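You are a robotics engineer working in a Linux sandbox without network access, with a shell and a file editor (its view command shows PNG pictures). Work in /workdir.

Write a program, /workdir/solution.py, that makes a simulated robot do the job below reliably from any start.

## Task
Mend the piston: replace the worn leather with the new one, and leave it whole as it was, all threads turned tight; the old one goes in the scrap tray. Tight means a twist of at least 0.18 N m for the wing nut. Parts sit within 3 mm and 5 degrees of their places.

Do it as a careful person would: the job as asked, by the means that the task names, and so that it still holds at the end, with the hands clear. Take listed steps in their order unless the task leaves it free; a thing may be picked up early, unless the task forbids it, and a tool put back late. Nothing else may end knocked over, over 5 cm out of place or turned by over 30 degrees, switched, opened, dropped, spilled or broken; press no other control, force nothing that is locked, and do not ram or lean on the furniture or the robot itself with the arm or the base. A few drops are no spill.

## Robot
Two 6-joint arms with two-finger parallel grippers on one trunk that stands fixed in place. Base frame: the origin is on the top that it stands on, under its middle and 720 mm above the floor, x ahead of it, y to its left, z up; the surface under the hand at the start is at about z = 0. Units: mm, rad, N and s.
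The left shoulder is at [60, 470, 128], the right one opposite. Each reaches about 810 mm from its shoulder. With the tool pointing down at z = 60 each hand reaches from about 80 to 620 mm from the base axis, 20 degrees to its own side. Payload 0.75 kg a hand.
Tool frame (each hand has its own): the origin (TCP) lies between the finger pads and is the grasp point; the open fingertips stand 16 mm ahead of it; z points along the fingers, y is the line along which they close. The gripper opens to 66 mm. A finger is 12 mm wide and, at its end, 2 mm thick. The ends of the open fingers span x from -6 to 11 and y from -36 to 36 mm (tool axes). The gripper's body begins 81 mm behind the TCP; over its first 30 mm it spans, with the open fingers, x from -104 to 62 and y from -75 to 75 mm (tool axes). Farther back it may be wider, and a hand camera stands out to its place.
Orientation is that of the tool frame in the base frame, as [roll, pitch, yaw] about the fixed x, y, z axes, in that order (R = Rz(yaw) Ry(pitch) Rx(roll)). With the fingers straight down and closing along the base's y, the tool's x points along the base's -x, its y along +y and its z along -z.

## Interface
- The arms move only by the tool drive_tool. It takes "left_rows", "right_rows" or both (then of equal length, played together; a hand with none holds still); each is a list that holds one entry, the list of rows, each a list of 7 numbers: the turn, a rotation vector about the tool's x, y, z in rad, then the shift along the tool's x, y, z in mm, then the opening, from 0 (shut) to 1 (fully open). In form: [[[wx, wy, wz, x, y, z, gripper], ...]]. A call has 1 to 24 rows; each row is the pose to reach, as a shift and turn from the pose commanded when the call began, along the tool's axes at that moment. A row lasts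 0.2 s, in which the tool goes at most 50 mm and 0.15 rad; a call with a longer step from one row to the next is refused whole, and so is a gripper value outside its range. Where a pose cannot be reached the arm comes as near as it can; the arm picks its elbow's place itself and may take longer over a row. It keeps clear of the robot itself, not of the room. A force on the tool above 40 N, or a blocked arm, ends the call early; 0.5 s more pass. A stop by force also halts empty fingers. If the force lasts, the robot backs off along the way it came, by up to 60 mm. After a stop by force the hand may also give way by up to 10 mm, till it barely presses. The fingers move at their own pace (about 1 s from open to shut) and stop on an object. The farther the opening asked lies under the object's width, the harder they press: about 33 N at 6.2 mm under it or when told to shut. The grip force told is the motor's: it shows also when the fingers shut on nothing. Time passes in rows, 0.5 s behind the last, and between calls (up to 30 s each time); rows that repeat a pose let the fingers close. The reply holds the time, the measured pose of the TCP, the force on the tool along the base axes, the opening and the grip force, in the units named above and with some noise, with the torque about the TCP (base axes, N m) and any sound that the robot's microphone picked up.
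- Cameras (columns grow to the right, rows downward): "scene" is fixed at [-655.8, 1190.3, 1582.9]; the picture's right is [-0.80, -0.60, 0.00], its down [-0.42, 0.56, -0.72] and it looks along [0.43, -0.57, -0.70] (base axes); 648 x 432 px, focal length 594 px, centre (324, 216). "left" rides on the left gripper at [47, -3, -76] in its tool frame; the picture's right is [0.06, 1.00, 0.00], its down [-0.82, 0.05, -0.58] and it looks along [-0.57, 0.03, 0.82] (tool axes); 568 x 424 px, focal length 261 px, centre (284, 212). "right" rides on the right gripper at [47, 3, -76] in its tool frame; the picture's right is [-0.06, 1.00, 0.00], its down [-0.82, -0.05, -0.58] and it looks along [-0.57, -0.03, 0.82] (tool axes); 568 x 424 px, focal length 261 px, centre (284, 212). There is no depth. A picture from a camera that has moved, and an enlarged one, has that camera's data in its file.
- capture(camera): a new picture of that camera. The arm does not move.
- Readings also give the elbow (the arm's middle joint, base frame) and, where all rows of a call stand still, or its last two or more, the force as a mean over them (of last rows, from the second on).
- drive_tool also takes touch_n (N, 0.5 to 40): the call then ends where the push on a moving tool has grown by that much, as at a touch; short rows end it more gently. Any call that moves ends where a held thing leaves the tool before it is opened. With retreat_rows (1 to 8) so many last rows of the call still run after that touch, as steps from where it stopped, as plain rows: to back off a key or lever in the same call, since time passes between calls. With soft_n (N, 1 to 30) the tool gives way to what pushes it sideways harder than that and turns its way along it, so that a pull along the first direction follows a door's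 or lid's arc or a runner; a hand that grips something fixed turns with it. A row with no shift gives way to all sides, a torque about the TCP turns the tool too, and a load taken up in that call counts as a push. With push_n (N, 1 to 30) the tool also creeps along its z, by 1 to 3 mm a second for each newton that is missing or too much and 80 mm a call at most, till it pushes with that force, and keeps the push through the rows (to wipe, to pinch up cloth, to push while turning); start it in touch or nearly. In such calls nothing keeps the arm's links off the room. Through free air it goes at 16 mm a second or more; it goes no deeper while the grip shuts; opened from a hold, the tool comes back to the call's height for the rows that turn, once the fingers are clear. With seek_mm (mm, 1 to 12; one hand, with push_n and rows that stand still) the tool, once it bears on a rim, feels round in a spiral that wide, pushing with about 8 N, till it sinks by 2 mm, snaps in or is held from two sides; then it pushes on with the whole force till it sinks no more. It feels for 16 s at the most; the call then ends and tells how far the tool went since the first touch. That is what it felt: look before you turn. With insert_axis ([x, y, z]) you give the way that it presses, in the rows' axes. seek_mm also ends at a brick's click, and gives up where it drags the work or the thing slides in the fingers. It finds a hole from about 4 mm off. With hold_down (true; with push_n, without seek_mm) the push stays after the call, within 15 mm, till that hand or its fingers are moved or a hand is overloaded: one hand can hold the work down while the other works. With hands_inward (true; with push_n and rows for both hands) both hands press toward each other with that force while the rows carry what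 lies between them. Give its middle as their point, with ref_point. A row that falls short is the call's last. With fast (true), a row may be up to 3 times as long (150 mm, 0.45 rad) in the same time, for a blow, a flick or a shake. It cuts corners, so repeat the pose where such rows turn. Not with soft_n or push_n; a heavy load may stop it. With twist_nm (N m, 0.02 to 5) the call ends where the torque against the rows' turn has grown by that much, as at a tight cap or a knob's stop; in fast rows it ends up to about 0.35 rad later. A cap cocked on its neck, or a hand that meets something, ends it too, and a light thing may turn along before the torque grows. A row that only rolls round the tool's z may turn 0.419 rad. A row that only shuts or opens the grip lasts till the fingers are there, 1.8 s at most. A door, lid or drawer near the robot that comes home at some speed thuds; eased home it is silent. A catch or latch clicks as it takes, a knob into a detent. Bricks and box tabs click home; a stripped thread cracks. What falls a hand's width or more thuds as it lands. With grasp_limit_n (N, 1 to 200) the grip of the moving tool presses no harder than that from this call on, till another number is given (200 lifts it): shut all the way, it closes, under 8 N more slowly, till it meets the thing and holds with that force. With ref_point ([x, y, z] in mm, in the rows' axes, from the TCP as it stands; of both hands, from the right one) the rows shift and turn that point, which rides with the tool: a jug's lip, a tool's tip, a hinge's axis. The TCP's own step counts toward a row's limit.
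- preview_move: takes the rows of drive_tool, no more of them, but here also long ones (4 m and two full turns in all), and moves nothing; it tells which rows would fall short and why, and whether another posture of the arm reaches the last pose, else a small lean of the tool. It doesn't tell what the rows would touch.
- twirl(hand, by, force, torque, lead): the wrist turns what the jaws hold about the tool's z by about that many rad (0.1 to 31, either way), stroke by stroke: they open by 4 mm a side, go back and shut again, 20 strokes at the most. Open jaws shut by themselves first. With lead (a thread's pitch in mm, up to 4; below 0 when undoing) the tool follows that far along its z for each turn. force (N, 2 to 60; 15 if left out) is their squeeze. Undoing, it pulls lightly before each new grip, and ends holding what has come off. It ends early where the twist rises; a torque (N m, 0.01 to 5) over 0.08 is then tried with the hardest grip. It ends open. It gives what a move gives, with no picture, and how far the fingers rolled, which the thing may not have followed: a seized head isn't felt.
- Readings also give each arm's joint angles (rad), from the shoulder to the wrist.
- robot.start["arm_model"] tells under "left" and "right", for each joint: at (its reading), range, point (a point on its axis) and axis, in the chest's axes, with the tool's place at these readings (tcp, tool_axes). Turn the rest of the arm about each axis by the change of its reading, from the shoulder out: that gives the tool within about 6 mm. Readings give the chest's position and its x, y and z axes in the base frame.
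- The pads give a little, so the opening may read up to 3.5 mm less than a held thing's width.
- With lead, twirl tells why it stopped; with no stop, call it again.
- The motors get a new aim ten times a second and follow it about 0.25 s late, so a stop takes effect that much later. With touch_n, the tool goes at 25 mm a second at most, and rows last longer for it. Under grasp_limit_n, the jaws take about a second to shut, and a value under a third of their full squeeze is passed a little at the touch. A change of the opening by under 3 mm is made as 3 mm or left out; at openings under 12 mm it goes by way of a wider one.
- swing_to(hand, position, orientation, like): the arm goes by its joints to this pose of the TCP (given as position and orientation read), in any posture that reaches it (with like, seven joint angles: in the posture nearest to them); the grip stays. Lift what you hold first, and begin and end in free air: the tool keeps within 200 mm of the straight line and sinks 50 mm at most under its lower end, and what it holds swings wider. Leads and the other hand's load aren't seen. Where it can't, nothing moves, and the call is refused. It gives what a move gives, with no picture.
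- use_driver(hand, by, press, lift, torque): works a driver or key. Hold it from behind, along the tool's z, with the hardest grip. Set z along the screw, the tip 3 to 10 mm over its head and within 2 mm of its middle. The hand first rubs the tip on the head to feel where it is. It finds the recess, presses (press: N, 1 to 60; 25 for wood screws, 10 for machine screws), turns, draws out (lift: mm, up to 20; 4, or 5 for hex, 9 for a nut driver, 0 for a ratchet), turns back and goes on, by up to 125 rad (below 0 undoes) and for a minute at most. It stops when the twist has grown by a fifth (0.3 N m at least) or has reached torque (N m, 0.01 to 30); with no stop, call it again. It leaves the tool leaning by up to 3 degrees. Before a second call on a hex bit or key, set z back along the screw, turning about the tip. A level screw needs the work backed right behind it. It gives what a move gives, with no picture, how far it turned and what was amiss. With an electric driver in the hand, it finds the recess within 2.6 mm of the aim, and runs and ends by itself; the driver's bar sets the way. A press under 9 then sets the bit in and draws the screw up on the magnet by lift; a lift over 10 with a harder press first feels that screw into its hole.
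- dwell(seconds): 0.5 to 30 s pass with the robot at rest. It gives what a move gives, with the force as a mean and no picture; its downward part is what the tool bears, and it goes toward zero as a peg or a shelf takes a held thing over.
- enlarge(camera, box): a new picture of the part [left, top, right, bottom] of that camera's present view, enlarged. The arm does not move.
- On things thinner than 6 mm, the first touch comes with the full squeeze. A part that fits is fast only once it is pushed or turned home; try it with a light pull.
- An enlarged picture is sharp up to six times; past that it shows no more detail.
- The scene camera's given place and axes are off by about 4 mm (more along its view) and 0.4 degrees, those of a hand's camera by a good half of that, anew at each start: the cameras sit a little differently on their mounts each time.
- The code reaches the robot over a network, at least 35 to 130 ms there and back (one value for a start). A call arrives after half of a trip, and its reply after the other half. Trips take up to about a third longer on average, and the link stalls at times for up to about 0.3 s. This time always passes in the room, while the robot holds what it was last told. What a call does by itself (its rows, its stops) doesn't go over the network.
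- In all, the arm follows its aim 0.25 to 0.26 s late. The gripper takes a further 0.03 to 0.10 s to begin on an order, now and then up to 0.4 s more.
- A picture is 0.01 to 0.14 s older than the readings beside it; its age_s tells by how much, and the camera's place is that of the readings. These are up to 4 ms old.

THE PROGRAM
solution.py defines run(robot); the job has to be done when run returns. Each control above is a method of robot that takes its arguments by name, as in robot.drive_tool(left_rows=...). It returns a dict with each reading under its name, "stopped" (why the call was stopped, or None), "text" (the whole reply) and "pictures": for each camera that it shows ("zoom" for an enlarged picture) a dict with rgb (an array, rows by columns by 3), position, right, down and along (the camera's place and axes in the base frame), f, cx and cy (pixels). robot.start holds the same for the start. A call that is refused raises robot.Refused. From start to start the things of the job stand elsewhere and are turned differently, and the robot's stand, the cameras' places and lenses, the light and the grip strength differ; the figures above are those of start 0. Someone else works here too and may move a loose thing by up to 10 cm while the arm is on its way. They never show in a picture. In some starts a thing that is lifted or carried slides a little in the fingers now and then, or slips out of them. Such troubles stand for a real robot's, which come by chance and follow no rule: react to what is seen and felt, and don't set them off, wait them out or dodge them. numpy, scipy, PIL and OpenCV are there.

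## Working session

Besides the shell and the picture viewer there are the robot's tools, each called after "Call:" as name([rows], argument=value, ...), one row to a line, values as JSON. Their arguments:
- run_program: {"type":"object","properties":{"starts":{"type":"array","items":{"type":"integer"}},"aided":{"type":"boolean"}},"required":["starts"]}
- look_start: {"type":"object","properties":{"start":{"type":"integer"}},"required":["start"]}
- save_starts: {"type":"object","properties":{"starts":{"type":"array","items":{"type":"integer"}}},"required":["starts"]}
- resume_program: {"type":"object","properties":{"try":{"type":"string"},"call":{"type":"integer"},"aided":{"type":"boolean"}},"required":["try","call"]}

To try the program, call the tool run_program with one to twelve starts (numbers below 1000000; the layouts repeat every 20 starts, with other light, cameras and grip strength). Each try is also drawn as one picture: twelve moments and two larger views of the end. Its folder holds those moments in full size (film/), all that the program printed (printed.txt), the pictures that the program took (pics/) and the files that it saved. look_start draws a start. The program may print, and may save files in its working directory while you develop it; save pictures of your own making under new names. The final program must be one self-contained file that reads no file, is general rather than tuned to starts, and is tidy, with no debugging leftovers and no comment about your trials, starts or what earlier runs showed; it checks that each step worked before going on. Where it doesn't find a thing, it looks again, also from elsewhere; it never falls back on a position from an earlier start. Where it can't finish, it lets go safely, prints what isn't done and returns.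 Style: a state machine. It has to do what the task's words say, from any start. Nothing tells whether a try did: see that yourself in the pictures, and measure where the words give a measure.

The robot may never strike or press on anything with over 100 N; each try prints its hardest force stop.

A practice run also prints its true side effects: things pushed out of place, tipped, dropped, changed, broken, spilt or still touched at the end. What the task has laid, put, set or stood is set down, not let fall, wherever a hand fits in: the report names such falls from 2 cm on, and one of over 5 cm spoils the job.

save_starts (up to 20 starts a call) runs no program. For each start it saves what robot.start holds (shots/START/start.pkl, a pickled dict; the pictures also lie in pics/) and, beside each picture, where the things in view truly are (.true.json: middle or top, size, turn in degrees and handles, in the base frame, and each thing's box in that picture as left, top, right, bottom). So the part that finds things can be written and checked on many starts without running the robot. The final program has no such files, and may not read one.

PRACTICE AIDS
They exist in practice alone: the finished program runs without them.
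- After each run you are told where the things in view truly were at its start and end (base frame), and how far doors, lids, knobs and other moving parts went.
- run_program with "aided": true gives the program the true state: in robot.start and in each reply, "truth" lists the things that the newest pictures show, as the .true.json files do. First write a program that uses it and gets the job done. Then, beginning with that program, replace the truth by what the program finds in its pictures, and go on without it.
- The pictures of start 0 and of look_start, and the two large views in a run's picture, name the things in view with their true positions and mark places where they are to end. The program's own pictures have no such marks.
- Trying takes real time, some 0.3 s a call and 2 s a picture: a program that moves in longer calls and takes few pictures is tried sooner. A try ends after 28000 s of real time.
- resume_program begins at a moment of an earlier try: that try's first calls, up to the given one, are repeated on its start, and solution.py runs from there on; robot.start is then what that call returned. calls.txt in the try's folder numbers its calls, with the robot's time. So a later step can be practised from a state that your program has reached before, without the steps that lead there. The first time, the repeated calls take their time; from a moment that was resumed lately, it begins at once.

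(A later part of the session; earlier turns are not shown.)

```bash
cd /workdir && wc -l src/*.py dev.py && cat src/c_job.py
```

```text
  379 src/a_vision.py
  200 src/b_arm.py
  575 src/c_job.py
   56 dev.py
 1210 total


@dataclass(eq=False)
class Part:
    name: str
    body: Turned
    seat: float     # the height of its underside on the rod
    grip: float     # the height of the TCP over its underside
    width: float    # what the fingers read when they hold it
    gape: float     # the opening with which they come and go
    squeeze: float
    place: Pose = None


class State(Enum):
    SURVEY = "find the piston, the spares and the scrap tray"
    UNSCREW = "unscrew the wing nut"
    PARK_NUT = "take the wing nut off"
    PARK_FOLLOWER = "take the follower off"
    SCRAP_LEATHER = "put the worn leather in the scrap tray"
    FIT_LEATHER = "fit the new leather"
    FIT_FOLLOWER = "fit the follower"
    FIT_NUT = "set the wing nut on the rod"
    SCREW_DOWN = "screw the wing nut down"
    TIGHTEN = "tighten the wing nut"
    INSPECT = "check the result"


TIP = 118.0             # the height of the rod's end
LOOSE = 111.0           # the height at which the nut lies on the first turn of the thread
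ROLL_END = 2.85         # the wrist's range, either way
FORK_PLAY = 0.92        # how far the fork turns before it bears on the wings
TIGHT = 0.36            # N m as read, with a margin for the wrist's friction over the 0.18 asked for
BOX_FOUND, PART_FOUND = 0.95, 0.72
TRIES = 6


class Job:
    def __init__(self, robot):
        self.arms, self.mishaps = [Arm(robot, "left"), Arm(robot, "right")], (Trouble, robot.Refused)
        self.nut = Part("wing nut", NUT, 104, 19.5, 18, 36, 200)
        self.follower = Part("follower", FOLLOWER, 74, 30, 20, 35, 200)
        self.worn = Part("worn leather", LEATHER, 70, 23, 50, 66, 18)
        self.new = Part("new leather", LEATHER, 70, 19.5, 50, 66, 18)
        self.stack = [self.worn, self.follower, self.nut]
        self.stand = self.board = self.tray = self.fitter = self.helper = None

    # Getting about

    def over(self, arm, point, height, yaw=None):
        """The tool pose with the fingertips' middle that high over the point. The helper's hand leans outward."""
        lean = arm is not self.fitter
        if yaw is None:
            yaw = arm.bearing(point) if lean else 0.0
        return Pose(point + UP * height, tool_down(yaw, 0.3 * lean)) @ Pose([-2.5, 0, 0])

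    def travel(self, arm, target):
        """Goes to the target over everything on the table, and no higher than that takes."""
        def raised(pose):
            floor = np.interp(across(pose.p - self.stand.p), [75, 150], [140, 50]) + (arm.held.grip if arm.held else 20)
            return pose + UP * max(0.0, floor - pose.p[2])

        if not arm.aim_known:
            arm.move(arm.pose + 40 * UP)
            arm.sync()
        start = arm.pose
        low = min(start.p[2], target.p[2])
        shares = np.linspace(0, 1, int(across(target.p - start.p) / 70) + 2)[1:-1]
        way = [Pose((start.p + s * (target.p - start.p)) * [1, 1, 0] + UP * low, target.R) for s in shares]
        if across(target.p - start.p) > 8 or abs(arm.twist(target) - arm.twist(start)) > 0.3:
            for pose in map(raised, [start, *way, target]):
                if np.linalg.norm(pose.p - arm.pose.p) > 6 and np.linalg.norm(pose.p - target.p) > 1:
                    if not arm.move(pose):
                        raise Trouble("the way is barred")
        arm.move(target)

    def rest(self, arm):
        home = Pose([170, arm.side * 300, 260], tool_down(0))
        if np.linalg.norm(home.p - arm.pose.p) > 20:
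            arm.move(arm.pose + UP * max(0.0, 200 - arm.pose.p[2]))
            arm.move(home)

    def use(self, arm):
        for other in self.arms:
            if other is not arm:
                self.rest(other)
        return arm

    # Looking

    def models(self, parts, base=0.0):
        return [(HUB if part is self.nut else part.body, screw(part.seat - base)) for part in parts]

    def see_stand(self, arm):
        """Measures the stand from where the hand is, and levels the arm by the rod."""
        view = arm.look()
        pose, score = find_box(view, PLATE, self.stand.p, 110)
        if score < BOX_FOUND:
            return False
        plate, rod = [(PLATE, Pose())], [(ROD, Pose())]
        below = self.models(part for part in self.stack if part is not self.nut)
        nut = self.models([self.nut] * (self.nut in self.stack))
        bare, whole = Model(plate, rod + below + nut), Model(plate + rod + below, nut)
        wide = [20, 20, 20, 0.1, 0.1, 0.1]
        outline, _ = fit([view], bare, pose, wide, [10, 6, 4, 3, 2])
        pose, _ = fit([view], whole, search_lean(view, whole, outline), wide, [1.5, 1.5, 1.2])
        close = arm.zoom(view, pose.out(90 * UP), 38)
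        pose, share = fit([view, close], whole, pose, [2, 2, 2, 0.01, 0.01, 0.01], [1.2, 1, 0.8])
        if not nut:
            pose, _ = fit([view, close], Model(plate + rod, below), pose, [1, 1, 1, 0.01, 0.01, 0.01], [1.2, 0.8, 0.6])
        note('stand', score, share, pose.out(TIP * UP), pose.axis[:2] * 57.3)
        if share > (0.8 if arm.lean.any() else 0.6) and pose.axis[2] > np.cos(0.15):
            self.stand = arm.relevel(pose.axis) @ pose
            return True
        if not arm.lean.any():
            return False
        level = Pose(outline.p, turn(UP * outline.yaw))
        self.stand, share = fit([view], bare, level, [20, 20, 20, 1e-4, 1e-4, 0.1], [6, 4, 3, 2, 1.5])
        note('plate only', share, self.stand.out(TIP * UP))
        return share > 0.6

    def visit_stand(self, arm, yaw=None):
        """Brings the open hand straight over the rod and measures the stand from there."""
        if arm.opening < 1:
            arm.jaws(66)
        height = 150 if across(arm.pose.p - self.stand.p) < 8 else 175
        for attempt in range(6):
            aimed = self.stand.p
            self.travel(arm, self.over(arm, aimed, height, yaw))
            if not self.see_stand(arm):
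                height = 200 + 30 * attempt
            elif height == 150 and across(self.stand.p - aimed) < 5:
                return
            else:
                height = 150
        raise Trouble("the piston is not in sight")

    def see(self, arm, part, guesses, half, rise, lean=0.03, screens=()):
        """The part's pose near one of the guesses, or None."""
        body = Squeezed(LEATHER, 0.92) if part is arm.held and part.body is LEATHER else part.body
        view, model = arm.look(), Model([(body, Pose())], screens)
        pose, score = search(view, model, guesses, half, rise)[0]
        pose, _ = fit([view], model, pose, [4, 4, 3, lean, lean, 0.2], [2, 1.5, 1.2])
        close = arm.zoom(view, pose.out(12 * UP), 34)
        core = Model([(HUB, Pose())], [(NUT, Pose()), *screens]) if part is self.nut else model
        pose, share = fit_finely(close, core, pose, [10, 10, 10, lean, lean, 0.001])
        if part is self.nut:
            pose, share = fit([close], model, pose, [0.01, 0.01, 0.01, 0.001, 0.001, 0.2], [1.5, 1, 0.8, 0.6])
        note('see', part.name, score, share, pose.p, pose.axis[:2] * 57.3, 'tool', view.tool.into(pose.p), part=part)
        return pose if share > PART_FOUND else None

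    def upright(self, part, point):
        turns = np.arange(0, np.pi, 0.13) if part is self.nut else [0.0]
        return [Pose(point) @ screw(0, angle) for angle in turns]

    def on_rod(self, arm, part):
        """The part's pose on the rod, or None if it is not there."""
        seat = (part.seat + LOOSE) / 2 if part is self.nut else part.seat
        screens = [(ROD, screw(-seat))] + self.models((p for p in self.stack if p.seat != part.seat), seat)
        rise = 7 if part is self.nut else 3
        pose = self.see(arm, part, self.upright(part, self.stand.out(seat * UP)), 1, 5, screens=screens)
        if pose:
            off = self.stand.into(pose.p) - seat * UP
            if across(off) < 3 and abs(off[2]) < rise and across(pose.axis) < 0.1:
                part.place = pose
                return pose

    def seated(self, arm, part):
        """Whether the part is on its seat. A leather that was left higher up the rod is pushed home first."""
        self.visit_stand(arm)
        there = self.on_rod(arm, part)
        if not there and part.body is LEATHER and across(part.place.p - self.stand.p) < 15:
            self.press_home(arm)
            self.visit_stand(arm)
            there = self.on_rod(arm, part)
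        self.stack = [p for p in self.stack if p is not part] + [part] * bool(there)
        return bool(there)

    def check_stand(self, arm):
        """Makes sure, past the part in the hand, that the stand has not been moved."""
        view, pose = arm.look(), arm.pose @ arm.hold
        view.cover(pose.out(Model([(arm.held.body, Pose())]).edges(pose.into(view.pose.p))[0]))
        pose, score = find_box(view, PLATE, self.stand.p, 110)
        if score < BOX_FOUND or across(pose.p - self.stand.p) > 15:
            raise Trouble("the stand is not where it was")

    def in_hand(self, arm):
        """Measures how the held part sits in the fingers."""
        part = arm.held
        for leans in ([0], [-0.36, -0.24, -0.12, 0.12, 0.24, 0.36]):
            guesses = [arm.pose @ Pose(R=turn([0, lean, 0])) @ arm.hold for lean in leans]
            if pose := self.see(arm, part, guesses, 7, 8, lean=0.1):
                arm.hold = arm.pose.inv() @ pose
                return
        raise Trouble(f"the {part.name} is not seen in the fingers")

    def scan(self, arm, part, centre):
        """Looks from high up for the part within a hand's length of the centre; its pose or None."""
        self.travel(arm, Pose(centre * [1, 1, 0] + [-25, 0, 290], tool_down(0)))
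        view, ground = arm.look(), centre * [1, 1, 0] + UP * (self.stand.p[2] + 4)
        model = Model([(HUB if part is self.nut else part.body, Pose())])
        for pose, _ in search(arm.zoom(view, ground, 140), model, [Pose(ground)], 130, 0, 6):
            if across(pose.p - self.stand.p) < 30:
                continue
            close, whole = arm.zoom(view, pose.p + 10 * UP, 50), Model([(part.body, Pose())])
            pose, score = search(close, whole, self.upright(part, pose.p), 4, 0)[0]
            pose, share = fit([close], whole, pose, [4, 4, 1, 0.02, 0.02, 0.1], [2, 1.5, 1.2, 1])
            note('scan', part.name, _, score, share, pose.p, part=part)
            if share > PART_FOUND:
                return pose

    def locate(self, arm, part):
        """Finds a loose part where it was last seen or round there, and leaves the hand over it."""
        def from_above(pose):
            self.travel(arm, self.over(arm, pose.p, 85))
            return self.see(arm, part, self.upright(part, pose.p), 14, 5)

        last = part.place.p
        pose = from_above(part.place)
        for centre in (last, self.board.p, last + [110, 0, 0], last - [90, 0, 0], self.stand.p, self.tray.p):
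            if not pose and (pose := self.scan(arm, part, centre)):
                pose = from_above(pose)
        if not pose:
            raise Trouble(f"the {part.name} is not found")
        part.place = pose

    def free_spot(self, arm):
        """Looks the board over for the place on it that lies farthest from its edges and from all else."""
        for _ in range(3):
            aimed = self.board.p
            self.travel(arm, Pose(aimed * [1, 1, 0] + [-45, 0, 300], tool_down(0)))
            view = arm.look()
            board, score = find_box(view, BOARD, aimed, 110)
            if score > BOX_FOUND:
                self.board = board
            if score > BOX_FOUND and across(board.p - aimed) < 40:
                break
        x, y = np.meshgrid(np.arange(-80, 81, 2.0), np.arange(-110, 111, 2.0))
        points = self.board.out(np.stack([x, y, 0 * x + BOARD.top + self.stand.p[2]], -1))
        bare = view.read(materials(view)["pale"] + 1 - view.free, view.project(points)) > 0.5
        bare = np.pad(cv2.medianBlur(bare.astype(np.uint8), 5), 1)
        room = 2 * cv2.distanceTransform(bare, cv2.DIST_L2, 5)[1:-1, 1:-1]
        merit = np.minimum(room, 36) - np.maximum(np.abs(y) - 62, 0) - 0.02 * np.abs(points[..., 0] - 200)
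        for part in (self.new, self.nut, self.follower):
            if part.place and part not in self.stack:
                merit -= 0.4 * np.maximum(80 - across(points - part.place.p), 0)
        merit -= 0.4 * np.maximum(150 - across(points - self.stand.p), 0)
        note('spot', score, self.board.p, np.degrees(self.board.yaw), merit.max(), points.reshape(-1, 3)[merit.argmax()])
        return points.reshape(-1, 3)[merit.argmax()]

    # Handling

    def wing_yaw(self, arm, twist):
        """The tool's yaw that puts the wings between the fingers, with the wrist's roll nearest to this twist."""
        wanted = arm.bearing(self.nut.place.p) - twist
        return wanted + wrap(self.nut.place.yaw - wanted, np.pi)

    def close_on(self, arm, part, yaw=None):
        """Comes down on the part from just above it and grips it."""
        target = self.over(arm, part.place.p, part.grip, yaw)
        if not arm.slide(target, 9) and arm.pose.p[2] > target.p[2] + 2.5:
            raise Trouble(f"the fingers met something over the {part.name}")
        arm.settle(target, 0.9, 1.2, 4)
        arm.jaws(0, grasp_limit_n=part.squeeze)
        for _ in range(3):
            if arm.width > part.width + 2.5:
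                arm.drive([arm.aim] * 3)
        if abs(arm.width - part.width) > 5:
            raise Trouble(f"the fingers missed the {part.name}")
        if part is not self.nut:
            part.place = Pose(part.place.p, turn(UP * heading(arm.pose)))
        arm.held, arm.hold = part, arm.pose.inv() @ part.place

    def let_go(self, arm):
        part, arm.held = arm.held, None
        arm.move(arm.pose)
        part.place = arm.pose @ arm.hold
        arm.jaws(part.gape)
        arm.slide(arm.pose + 24 * UP, 12)

    def take_off(self, arm, part, yaw=None):
        """Grips the top part on the rod and draws it off; false if it holds fast."""
        part.place = Pose(self.stand.p * [1, 1, 0] + UP * part.place.p[2], part.place.R)
        arm.jaws(part.gape)
        self.close_on(arm, part, yaw)
        clear = arm.pose + UP * (self.stand.p[2] + TIP + 10 - part.place.p[2])
        if not (arm.strain(clear, 22) if part.body is LEATHER else arm.slide(clear, 5, 6)):
            self.let_go(arm)
            return False
        self.stack.remove(part)
        self.in_hand(arm)
        return True

    def fetch(self, arm, part):
        """Finds a loose part and picks it up."""
        self.locate(arm, part)
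        yaw = self.wing_yaw(arm, -0.9 * arm.side) if part is self.nut else None
        arm.jaws(part.gape)
        self.travel(arm, self.over(arm, part.place.p, part.grip + 32, yaw))
        pose = self.see(arm, part, [part.place], 7, 3)
        if not pose:
            raise Trouble(f"the {part.name} has moved")
        part.place = pose
        self.close_on(arm, part, yaw)
        arm.slide(arm.pose + 16 * UP, 8)

    def carrying(self, arm, point):
        """The tool pose that holds the part upright with its underside at the point."""
        R = self.over(arm, point, 0).R
        R = between(R @ arm.hold.axis, UP) @ R
        return Pose(point - R @ arm.hold.p, R)

    def set_down(self, arm, point):
        self.travel(arm, self.carrying(arm, point + 16 * UP))
        arm.slide(self.carrying(arm, point - 14 * UP), 3)
        self.let_go(arm)

    def put_on(self, arm, part):
        """Lowers the held part over the rod onto its seat and lets go of it there."""
        def at(height, aside=0.0):
            return self.carrying(arm, self.stand.p + UP * height + aside)

        def height():
            return (arm.pose @ arm.hold).p[2] - self.stand.p[2]

        self.travel(arm, at(TIP + 16))
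        self.check_stand(arm)
        asides = [np.zeros(3)] * 2 + [turn(UP * 2.4 * i) @ [1.0 + 0.2 * i, 0, 0] for i in range(10)]
        for attempt, aside in enumerate(asides):
            self.in_hand(arm)
            arm.settle(at(TIP + 7, aside), 0.7, 3, 3)
            if not arm.slide(at(TIP - 6, aside), 2.5) and part.body is LEATHER:
                arm.strain(at(TIP - 6, aside), 12 + attempt)
            self.in_hand(arm)
            note('threading', height(), (arm.pose @ arm.hold).p - self.stand.p, part=part)
            if height() < TIP - 3.5:
                break
            arm.strain(at(TIP + 9, aside), 20)
        else:
            raise Trouble(f"the {part.name} does not go over the rod")
        for aside in asides[1:6]:
            if part.body is LEATHER:
                arm.strain(at(part.seat - 5, aside), 16)
            else:
                arm.slide(at(part.seat - 4, aside), 4, 6)
            if height() < (LOOSE if part is self.nut else part.seat) + 1.5:
                break
            note('caught', height(), part=part)
            arm.strain(at(min(height() + 4, TIP - 4), aside), 16)
        note('seated', height(), (arm.pose @ arm.hold).p - self.stand.p, part=part)
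        self.let_go(arm)

    def press_home(self, arm):
        """Pushes what hangs on the rod down to its seat, with a finger on either side of the rod."""
        self.travel(arm, self.over(arm, self.stand.p, TIP + 50))
        arm.jaws(14)
        arm.slide(self.over(arm, self.stand.p, TIP + 14), 9)
        arm.strain(self.over(arm, self.stand.p, self.new.seat + 14), 17)
        arm.slide(self.over(arm, self.stand.p, 150), 12)

    def roll_axis(self, arm):
        """Where the TCP has to be for the wrist to roll about the rod: the mean of two views half a turn apart."""
        self.visit_stand(arm)
        first, half_turn = self.stand.p + TIP * UP, -np.pi * np.sign(arm.twist(arm.pose))
        lean = arm.lean
        arm.roll(half_turn)
        seen = self.see_stand(arm)
        arm.lean = (arm.lean + lean) / 2
        return (first + self.stand.p + TIP * UP) / 2 if seen else first

    def stroke(self, arm, tip, wings, sense, **options):
        """Sets the fingers like a fork over the wings and turns them to the end of the wrist's range."""
        end = sense * ROLL_END
        twist = end - sense * (1.6 + (sense * (end - wings) - 1.6) % np.pi)
        arm.roll(twist - arm.twist(arm.pose))
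        arm.settle(Pose(tip + 7 * UP, tool_down(arm.bearing(tip) - twist)), 1.2, 2, 4)
        arm.jaws(27, grasp_limit_n=200)
        if arm.width > 30:
            raise Trouble("the fork met the wings' ends")
        whole = arm.roll(end - arm.twist(arm.pose), **options)
        wings = arm.twist(arm.pose) - sense * FORK_PLAY
        arm.jaws(66)
        return wings, whole

    def see_nut(self, arm):
        """The nut's height on the rod, and the wrist's roll that lies along its wings."""
        self.visit_stand(arm)
        pose = self.on_rod(arm, self.nut)
        if not pose:
            raise Trouble("the wing nut is not seen on the rod")
        return pose.p[2] - self.stand.p[2], arm.bearing(pose.p) - pose.yaw

    # The states; each returns the next

    def survey(self):
        best = {box: (None, 0.0) for box in (PLATE, BOARD, TRAY)}
        for arm in self.arms:
            arm.sync()
        for x, y in ((150, 130), (240, 130), (150, 280), (90, 180)):
            for arm in self.arms:
                arm.move(Pose([x, arm.side * y, 320], tool_down(0)))
                arm.calibrated = arm.calibrated or arm.calibrate()
                view = arm.look()
                for box in best:
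                    found = find_box(view, box, [x + 50, arm.side * y], 200)
                    best[box] = max(best[box], found, key=lambda item: item[1])
            note('survey', *[(p.p, s) for p, s in best.values()])
            if min(score for _, score in best.values()) > BOX_FOUND and all(arm.calibrated for arm in self.arms):
                break
        else:
            raise Trouble("not everything is in sight")
        self.stand, self.board, self.tray = (pose for pose, _ in best.values())
        self.fitter, self.helper = (min(self.arms, key=lambda arm: across(arm.shoulder - pose.p))
                                    for pose in (self.board, self.tray))
        arm = self.use(self.fitter)
        self.visit_stand(arm)
        for part in self.stack:
            part.place = self.stand + part.seat * UP
        self.new.place = self.scan(arm, self.new, self.board.p)
        if not self.new.place:
            self.new.place = self.board + BOARD.top * UP
            self.locate(arm, self.new)
        return State.UNSCREW

    def unscrew(self):
        arm = self.use(self.fitter)
        height, wings = self.see_nut(arm)
        tip = self.roll_axis(arm)
        for _ in range(int(np.clip((LOOSE - height) / 0.5, 2, 12) + 2)):
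            wings, _ = self.stroke(arm, tip, wings, -1)
        return State.PARK_NUT

    def park(self, part):
        """Takes a part off the rod and stands it on the board; false if it holds fast."""
        arm = self.use(self.fitter)
        spot = self.free_spot(arm)
        if self.seated(arm, part):
            yaw = self.wing_yaw(arm, -1.2 * arm.side) if part is self.nut else None
            self.travel(arm, self.over(arm, self.stand.p, 150, yaw))
            if not self.take_off(arm, part, yaw):
                return False
            self.set_down(arm, spot)
        self.locate(arm, part)
        return True

    def park_nut(self):
        return State.PARK_FOLLOWER if self.park(self.nut) else State.UNSCREW

    def park_follower(self):
        return State.SCRAP_LEATHER if self.park(self.follower) else State.PARK_FOLLOWER

    def see_tray(self, arm):
        for height in (170, 230, 290):
            self.travel(arm, self.over(arm, self.tray.p, height) @ screw(-20))
            pose, score = find_box(arm.look(), TRAY, self.tray.p, 110)
            note('tray', score, pose.p)
            if score > BOX_FOUND:
                self.tray = pose + UP * self.stand.p[2]
                return
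        raise Trouble("the scrap tray is not in sight")

    def in_tray(self, arm):
        self.see_tray(arm)
        floor = self.tray.p + 4 * UP
        pose = self.see(arm, self.worn, [Pose(floor)], 40, 3)
        return pose and np.abs(self.tray.into(pose.p)[:2]).max() < 45

    def scrap_leather(self):
        arm = self.use(self.helper)
        if self.worn in self.stack and self.seated(arm, self.worn):
            self.take_off(arm, self.worn)
        elif self.in_tray(arm):
            return State.INSPECT if self.nut in self.stack else State.FIT_LEATHER
        else:
            self.fetch(arm, self.worn)
        if arm.held:
            self.see_tray(arm)
            self.set_down(arm, self.tray.p + 4 * UP)
        return State.SCRAP_LEATHER

    def fit_part(self, part):
        """True once the part is seen on the rod; till then each call fetches it and puts it there."""
        arm = self.use(self.fitter)
        if self.seated(arm, part):
            return True
        self.fetch(arm, part)
        self.put_on(arm, part)
        self.stack.append(part)
        return False

    def fit_leather(self):
        return State.FIT_FOLLOWER if self.fit_part(self.new) else State.FIT_LEATHER

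    def fit_follower(self):
        return State.FIT_NUT if self.fit_part(self.follower) else State.FIT_FOLLOWER

    def fit_nut(self):
        return State.SCREW_DOWN if self.fit_part(self.nut) else State.FIT_NUT

    def screw_down(self):
        arm = self.use(self.fitter)
        height, wings = self.see_nut(arm)
        tip = self.roll_axis(arm)
        for _ in range(15):
            wings, whole = self.stroke(arm, tip, wings, 1, step=0.15, twist_nm=0.12)
            note('stroke', whole, part=self.nut)
            if not whole:
                return State.TIGHTEN
        return State.SCREW_DOWN

    def tighten(self):
        arm = self.use(self.fitter)
        height, _ = self.see_nut(arm)
        if height > self.nut.seat + 2.5:
            return State.SCREW_DOWN
        yaw = self.wing_yaw(arm, -0.4)
        self.visit_stand(arm, yaw)
        self.nut.place = Pose(self.stand.p + UP * self.nut.seat, self.nut.place.R)
        arm.jaws(self.nut.gape)
        self.close_on(arm, self.nut, yaw)
        arm.held = None
        arm.move(arm.pose)
        twist = 0.0
        while twist < TIGHT and arm.twist(arm.pose) < ROLL_END:
            arm.roll(0.1 if twist < 0.2 else 0.05, hold=2)
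            twist = arm.moment[2]
            note('tighten', twist, part=self.nut)
        arm.roll(-0.04)
        arm.jaws(66)
        return State.INSPECT if twist >= TIGHT else State.SCREW_DOWN

    def inspect(self):
        arm = self.use(self.fitter)
        height, _ = self.see_nut(arm)
        if abs(height - self.nut.seat) > 2.5:
            return State.SCREW_DOWN
        return None if self.in_tray(self.use(self.helper)) else State.SCRAP_LEATHER

    def recover(self):
        """Empties both hands: what one still holds is stood on the board."""
        for arm in self.arms:
            if arm.held:
                self.set_down(arm, self.board.p + UP * (self.stand.p[2] + BOARD.top))
            if arm.opening < 1:
                arm.jaws(max(arm.width + 14, 36))
                arm.slide(arm.pose + 30 * UP, 10)
                arm.jaws(66)

    def withdraw(self):
        for arm in self.arms:
            self.rest(arm)

    def work(self):
        state, visits, upset = State.SURVEY, Counter(), False
        while state and visits[state] < TRIES:
            visits[state] += 1
            note('STATE', state.name)
            try:
                if upset:
                    self.recover()
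                state, upset = getattr(self, state.name.lower())(), False
            except self.mishaps as mishap:
                print(f"Trying to {state.value}: {mishap}.")
                upset = True
        for step in (self.recover, self.withdraw):
            with suppress(*self.mishaps):
                step()
        if state:
            print("Not done:", "; ".join(s.value for s in list(State)[list(State).index(state):]))
        else:
            print("The piston is mended.")


def run(robot):
    Job(robot).work()
```

```bash
cd /workdir && cat src/b_arm.py && cat dev.py && cat mk.sh ov.sh lg.sh ed.py
```

```text
def gap(a, b):
    """The shift and the turn that take pose b to pose a."""
    return np.r_[a.p - b.p, rotvec(a.R @ b.R.T)]


def displaced(pose, by):
    return Pose(pose.p + by[:3], turn(by[3:]) @ pose.R)


def tool_down(yaw, tilt=0.0):
    """Fingers down, the camera toward -x at yaw 0; a tilt swings the fingertips away from the camera's side."""
    return turn(UP * yaw) @ turn([0, -tilt, 0]) @ np.diag([-1.0, 1.0, -1.0])


def heading(tool):
    return np.arctan2(-tool.R[0, 1], tool.R[1, 1])


class Trouble(Exception):
    """A step has not worked out."""


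class Chain:
    """The arm's kinematics."""

    def __init__(self, start, hand):
        model, chest = start["arm_model"][hand], Pose(start["chest position"], np.array(start["chest axes"]).T)
        self.used = np.flatnonzero(np.any(model["axis"], axis=1))
        self.zero = np.array(model["at"])[self.used]
        self.axes = unit(np.array(model["axis"])[self.used] @ chest.R.T)
        self.points = chest.out(model["point"])[self.used]
        self.tcp = chest.out(model["tcp"])

    def jacobian(self, angles):
        link, axes, points = Pose(), [], []
        for axis, point, angle in zip(self.axes, self.points, angles - self.zero):
            axes.append(link.R @ axis)
            points.append(link.out(point))
            R = turn(axis * angle)
            link = link @ Pose(point - R @ point, R)
        return np.c_[np.cross(axes, link.out(self.tcp) - points), axes].T


class Arm:
    """One arm with its hand and camera. Its poses are the readings, levelled by what the camera has seen."""

    def __init__(self, robot, hand):
        self.robot, self.hand, self.chain = robot, hand, Chain(robot.start, hand)
        self.shoulder, self.side = self.chain.points[1], 1 if hand == "left" else -1
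        self.lean, self.opening, self.held, self.hold, self.calibrated = np.zeros(3), 1.0, None, None, False
        self.take(robot.start)
        self.aim, self.aim_known = self.reading, False
        self.mount = self.reading.inv() @ View(robot.start["pictures"][hand]).pose
        self.mount_error = np.zeros(3)

    def take(self, reply):
        def read(name):
            return reply[f"{self.hand}_{name}"]
        self.reading = Pose(read("position"), Rot.from_euler("xyz", read("orientation")).as_matrix())
        self.joints = np.array(read("joint angles"))
        self.force = np.array(reply.get(f"{self.hand}_mean force", read("wrist_force")))
        self.moment, self.width = np.array(read("moment")), read("gripper_width")

    def bearing(self, point):
        return np.arctan2(point[1] - self.shoulder[1], point[0] - self.shoulder[0])

    def level(self, point):
        return turn(turn(UP * self.bearing(point)) @ self.lean)

    def relevel(self, seen_up):
        """Corrects the orientation readings so that what was seen as upright becomes so."""
        fix = between(seen_up, UP)
        self.lean = self.lean + turn(-UP * self.bearing(self.reading.p)) @ rotvec(fix)
        return Pose(self.reading.p - fix @ self.reading.p, fix)

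    @property
    def pose(self):
        return Pose(self.reading.p, self.level(self.reading.p) @ self.reading.R)

    def twist(self, pose):
        """The wrist's roll at this pose: 0 with the camera on the shoulder's side, positive clockwise."""
        return wrap(self.bearing(pose.p) - heading(pose))

    def sync(self):
        """Commands the pose that is read, so that the command is known; in free air only."""
        pose = self.reading
        self.take(self.robot.swing_to(hand=self.hand, position=pose.p.tolist(), like=self.joints.tolist(),
                                      orientation=Rot.from_matrix(pose.R).as_euler("xyz").tolist()))
        self.aim, self.aim_known = pose, True

    def drive(self, way, **options):
        """Commands these poses, one a row; false if the call ended early."""
        for first in range(0, len(way), 24):
            batch = way[first:first + 24]
            steps = [self.aim.inv() @ pose for pose in batch]
            rows = [[*rotvec(step.R).tolist(), *step.p.tolist(), self.opening] for step in steps]
            reply = self.robot.drive_tool(**{self.hand + "_rows": [rows]}, **options)
            self.take(reply)
            whole = not reply["stopped"] and "out of reach" not in reply["text"]
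            self.aim, self.aim_known = (batch[-1], self.aim_known) if whole else (self.reading, False)
            if self.held and (self.width < 0.6 * self.held.width or "left the tool" in (reply["stopped"] or "")):
                part, self.held = self.held, None
                part.place = Pose((self.pose @ self.hold).p * [1, 1, 0] + 4 * UP)
                raise Trouble(f"the {part.name} slipped from the fingers")
            if not whole:
                return False
        return True

    def lead(self, goal):
        """How far the command has to run ahead of the tool for the joints to overcome their friction."""
        angles = self.joints[self.chain.used]
        J = self.chain.jacobian(angles)
        need, lead = (np.linalg.solve(J, gap(pose, self.reading)) * 1000 for pose in (goal, self.aim))
        reach = across(goal.p - self.shoulder)
        low, high = np.array([-1.5, -0.082 * reach, -12, -1.5, -3, -5]), np.array([1.5, -4, 0, 1.5, 2, -3])
        lead = np.select([need > 0.7, need < -0.7], [np.maximum(lead, high), np.minimum(lead, low)],
                         np.clip(lead, 0.75 * low + 0.25 * high, 0.25 * low + 0.75 * high))
        return J @ np.clip(lead, low - 7, high + 7) / 1000

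    def move(self, target, step=30.0):
        """Goes straight toward the target, turning the wrist the way that it has room for."""
        start, goal = self.reading, Pose(target.p, self.level(target.p).T @ target.R)
        swing = wrap(self.bearing(goal.p) - self.bearing(start.p))
        yaw = swing - self.twist(goal) + self.twist(start)
        tip = rotvec(turn(-UP * yaw) @ goal.R @ start.R.T)
        lead, shift = self.lead(Pose(goal.p, turn(UP * swing) @ turn(tip) @ start.R)), goal.p - start.p
        count = int(max(np.linalg.norm(shift) / step, np.hypot(yaw, np.linalg.norm(tip)) / 0.09)) + 1
        way = [displaced(Pose(start.p + s * shift, turn(UP * s * yaw) @ turn(s * tip) @ start.R), lead)
               for s in np.arange(count + 1) / count]
        return self.drive(way[:-2] + [way[-2] @ screw(0, 0.05), way[-1], way[-1]])

    def settle(self, target, slack=0.6, height_slack=1.0, tries=6):
        for _ in range(tries + 1):
            miss = gap(target, self.pose)
            if across(miss) < slack and abs(miss[2]) < height_slack and np.linalg.norm(miss[3:]) < 0.02:
                return True
            self.move(target, step=12)
        return False

    def slide(self, target, step, push=4.0):
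        """Goes up or down the vertical through the target, step by step; false where something holds it back."""
        sense = np.sign(target.p[2] - self.pose.p[2])
        free, stalls = [3.0], 0
        while (rest := sense * (target.p[2] - self.pose.p[2])) > 1.0:
            before, stride = self.pose.p[2], min(rest, step)
            self.move(target + UP * sense * (stride - rest))
            drag = -sense * self.force[2]
            if sense * (self.pose.p[2] - before) > 0.4 * stride:
                free, stalls = free + [drag], 0
            else:
                stalls += 1
            if stalls > 4 or (stalls and drag > np.median(free) + push) or drag > 25:
                return False
        return True

    def strain(self, target, limit):
        """Like slide, but against a tight fit: the command runs farther ahead till the force reaches the limit."""
        sense, ahead = np.sign(target.p[2] - self.pose.p[2]), 5.0
        while (rest := sense * (target.p[2] - self.pose.p[2])) > 1.0:
            before = self.pose.p[2]
            self.move(target + UP * sense * (ahead - rest))
            gained = sense * (self.pose.p[2] - before)
            if ahead > 45 or (gained < 1.5 and -sense * self.force[2] > limit):
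                return False
            ahead = max(5.0, ahead + 4 - gained)
        return True

    def roll(self, angle, step=0.4, hold=0, **options):
        count = int(abs(angle) / step) + 1
        way = [self.aim @ screw(0, angle * (i + 1) / count) for i in range(count)]
        return self.drive(way + way[-1:] * hold, **options)

    def jaws(self, width, **options):
        self.opening = min(width / 66, 1.0)
        self.drive([self.aim], **options)

    def calibrate(self):
        """Measures how the camera sits on its mount by the open fingers in its picture."""
        view = View(self.robot.capture(camera=self.hand)["pictures"][self.hand])
        self.mount_error, share = find_fingers(view, view.pose @ self.mount.inv())
        return share > 0.85

    def frame(self, picture):
        view = View(picture)
        read = view.pose @ self.mount.inv()
        tool = Pose(read.p, self.level(read.p) @ read.R)
        view.pose = tool @ (self.mount + -self.mount_error)
        view.cover_fingers(tool, self.width)
        return view

    def look(self):
        return self.frame(self.robot.capture(camera=self.hand)["pictures"][self.hand])

    def zoom(self, view, point, radius):
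        half = np.array([4 / 3, 1]) * np.clip(radius * view.f / view.pose.into(point)[2], 36, 200)
        middle = np.clip(view.project(point), half, view.size - half)
        box = [int(x) for x in np.r_[middle - half, middle + half]]
        return self.frame(self.robot.enlarge(camera=self.hand, box=box)["pictures"]["zoom"])


import pickle, sys, time
np.set_printoptions(precision=2,suppress=True,linewidth=250)
LOG=[]; TRUTH={}
import builtins
OUT=open('dev.txt','w')
def print(*a): builtins.print(*a,file=OUT,flush=True)
def who():
    f=sys._getframe(2); names=[]
    while f and len(names)<4:
        if f.f_code.co_name not in ('drive','<lambda>','logdrive','move'): names.append(f.f_code.co_name)
        if f.f_code.co_name=='run': break
        f=f.f_back
    return '<'.join(names[:3])
class Spy:
    def __init__(s,r):
        s.r=r; s.start=r.start; s.n=0; s.Refused=r.Refused; LOG.append(('start',r.start))
        for h in ('left','right'):
            if h not in s.start['pictures']: s.start['pictures'][h]=r.capture(camera=h)['pictures'][h]
    def __getattr__(s,k):
        def call(**kw):
            r=getattr(s.r,k)(**kw); s.n+=1; s.last=r
            for t in r.get('truth',[]): TRUTH[t['name']]=t
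            return r
        return call
def tr(*names):
    return ' '.join('%s %s y%s t%s'%(t['name'][:4],t['centre'],t['yaw'],t['tilt']) for t in TRUTH.values() if 'centre' in t and any(n in t['name'] for n in names))
def note(*a,part=None):
    t=TRUTH.get({'follower':'brass follower'}.get(part.name,part.name)) if part else None
    print(*['%.2f'%x if isinstance(x,(float,np.floating)) else x for x in a],'| true %s y%s t%s'%(t['centre'],t['yaw'],t['tilt']) if t else '')
_drive,_frame=Arm.drive,Arm.frame
def drive(s,way,**o):
    try: return _drive(s,way,**o)
    finally: logdrive(s)
def logdrive(s):
    r=s.robot.last; h=s.hand
    if h+'_joint angles' not in r: return
    LOG.append(('move',dict(r,pictures={},cmd=(s.aim.p,s.aim.R),hand=h,n=s.robot.n)))
    lag=np.linalg.solve(s.chain.jacobian(s.joints[s.chain.used]),gap(s.aim,s.reading))*1000
    print('  #%d'%s.robot.n,who(),h[0],'t',r['clock'],'p',s.pose.p,'lead',lag.round().astype(int),'F',s.force.round(1),'Mz',s.moment[2],'q7 %.2f'%r[h+'_joint angles'][6],'w',s.width,r[h+'_finger_force'],*[l for l in r['text'].split('\n') if not l.startswith(('left_','right_','chest','clock','right joints allow','left joints allow'))])
def frame(s,pic):
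    v=_frame(s,pic)
    small=dict(pic,rgb=cv2.imencode('.jpg',pic['rgb'],[1,97,cv2.IMWRITE_JPEG_SAMPLING_FACTOR,cv2.IMWRITE_JPEG_SAMPLING_FACTOR_444])[1])
    LOG.append(('pic',dict(pic=small,n=s.robot.n,who=who(),cam=(v.pose.p,v.pose.R),tool=(v.tool.p,v.tool.R),width=s.width,hand=s.hand,truth=dict(TRUTH))))
    return v
Arm.drive,Arm.frame=drive,frame
_run=run
def run(robot):
    t=time.time(),time.process_time()
    try: _run(Spy(robot))
    except Exception:
        import traceback; print(traceback.format_exc()); raise
    finally:
        pickle.dump(LOG,open('log.pkl','wb'))
        print('real %.0f cpu %.0f'%(time.time()-t[0],time.process_time()-t[1]))
cd /workdir; cat src/*.py dev.py > solution.py; python -c "import solution" && python -m pyflakes solution.py 2>/dev/null; rm -f dev.txt
# ov.sh runprefix : one-glance overview of runs
for r in $(ls -d /workdir/runs/$1_* | sort -t t -k3 -n); do echo "== $(basename $r) $(grep '^STATE' $r/dev.txt | awk '{split($2,a,"_"); printf "%s%s ", substr(a[1],1,2), substr(a[2],1,1)}') thr:$(grep -c ^threading $r/dev.txt) tw:$(grep ^tighten $r/dev.txt | tail -1 | cut -d' ' -f2) $(grep -c '^The piston is mended' $r/dev.txt)"
grep -E "^(Trying|Not done|plate only|caught|Traceback)" $r/dev.txt | cut -c1-120 | uniq | head -${2:-5}; grep "^scan" $r/dev.txt | awk '{print $2}' | uniq -c | tail -n +2 | head -3;  grep -E "^  #" $r/dev.txt | grep -iE "sound|heard|thud|crack|click" | cut -c1-40,120-260 | head -3; done
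# lg.sh run pattern after
grep -m1 -A${3:-30} "$2" /workdir/runs/$1/dev.txt | cut -c1-${4:-150}
def sub(p,*pairs):
    s=open(p).read()
    for a,b in pairs:
        assert s.count(a)==1,(a,s.count(a))
        s=s.replace(a,b)
    open(p,'w').write(s)
A,B,C='src/a_vision.py','src/b_arm.py','src/c_job.py'
```

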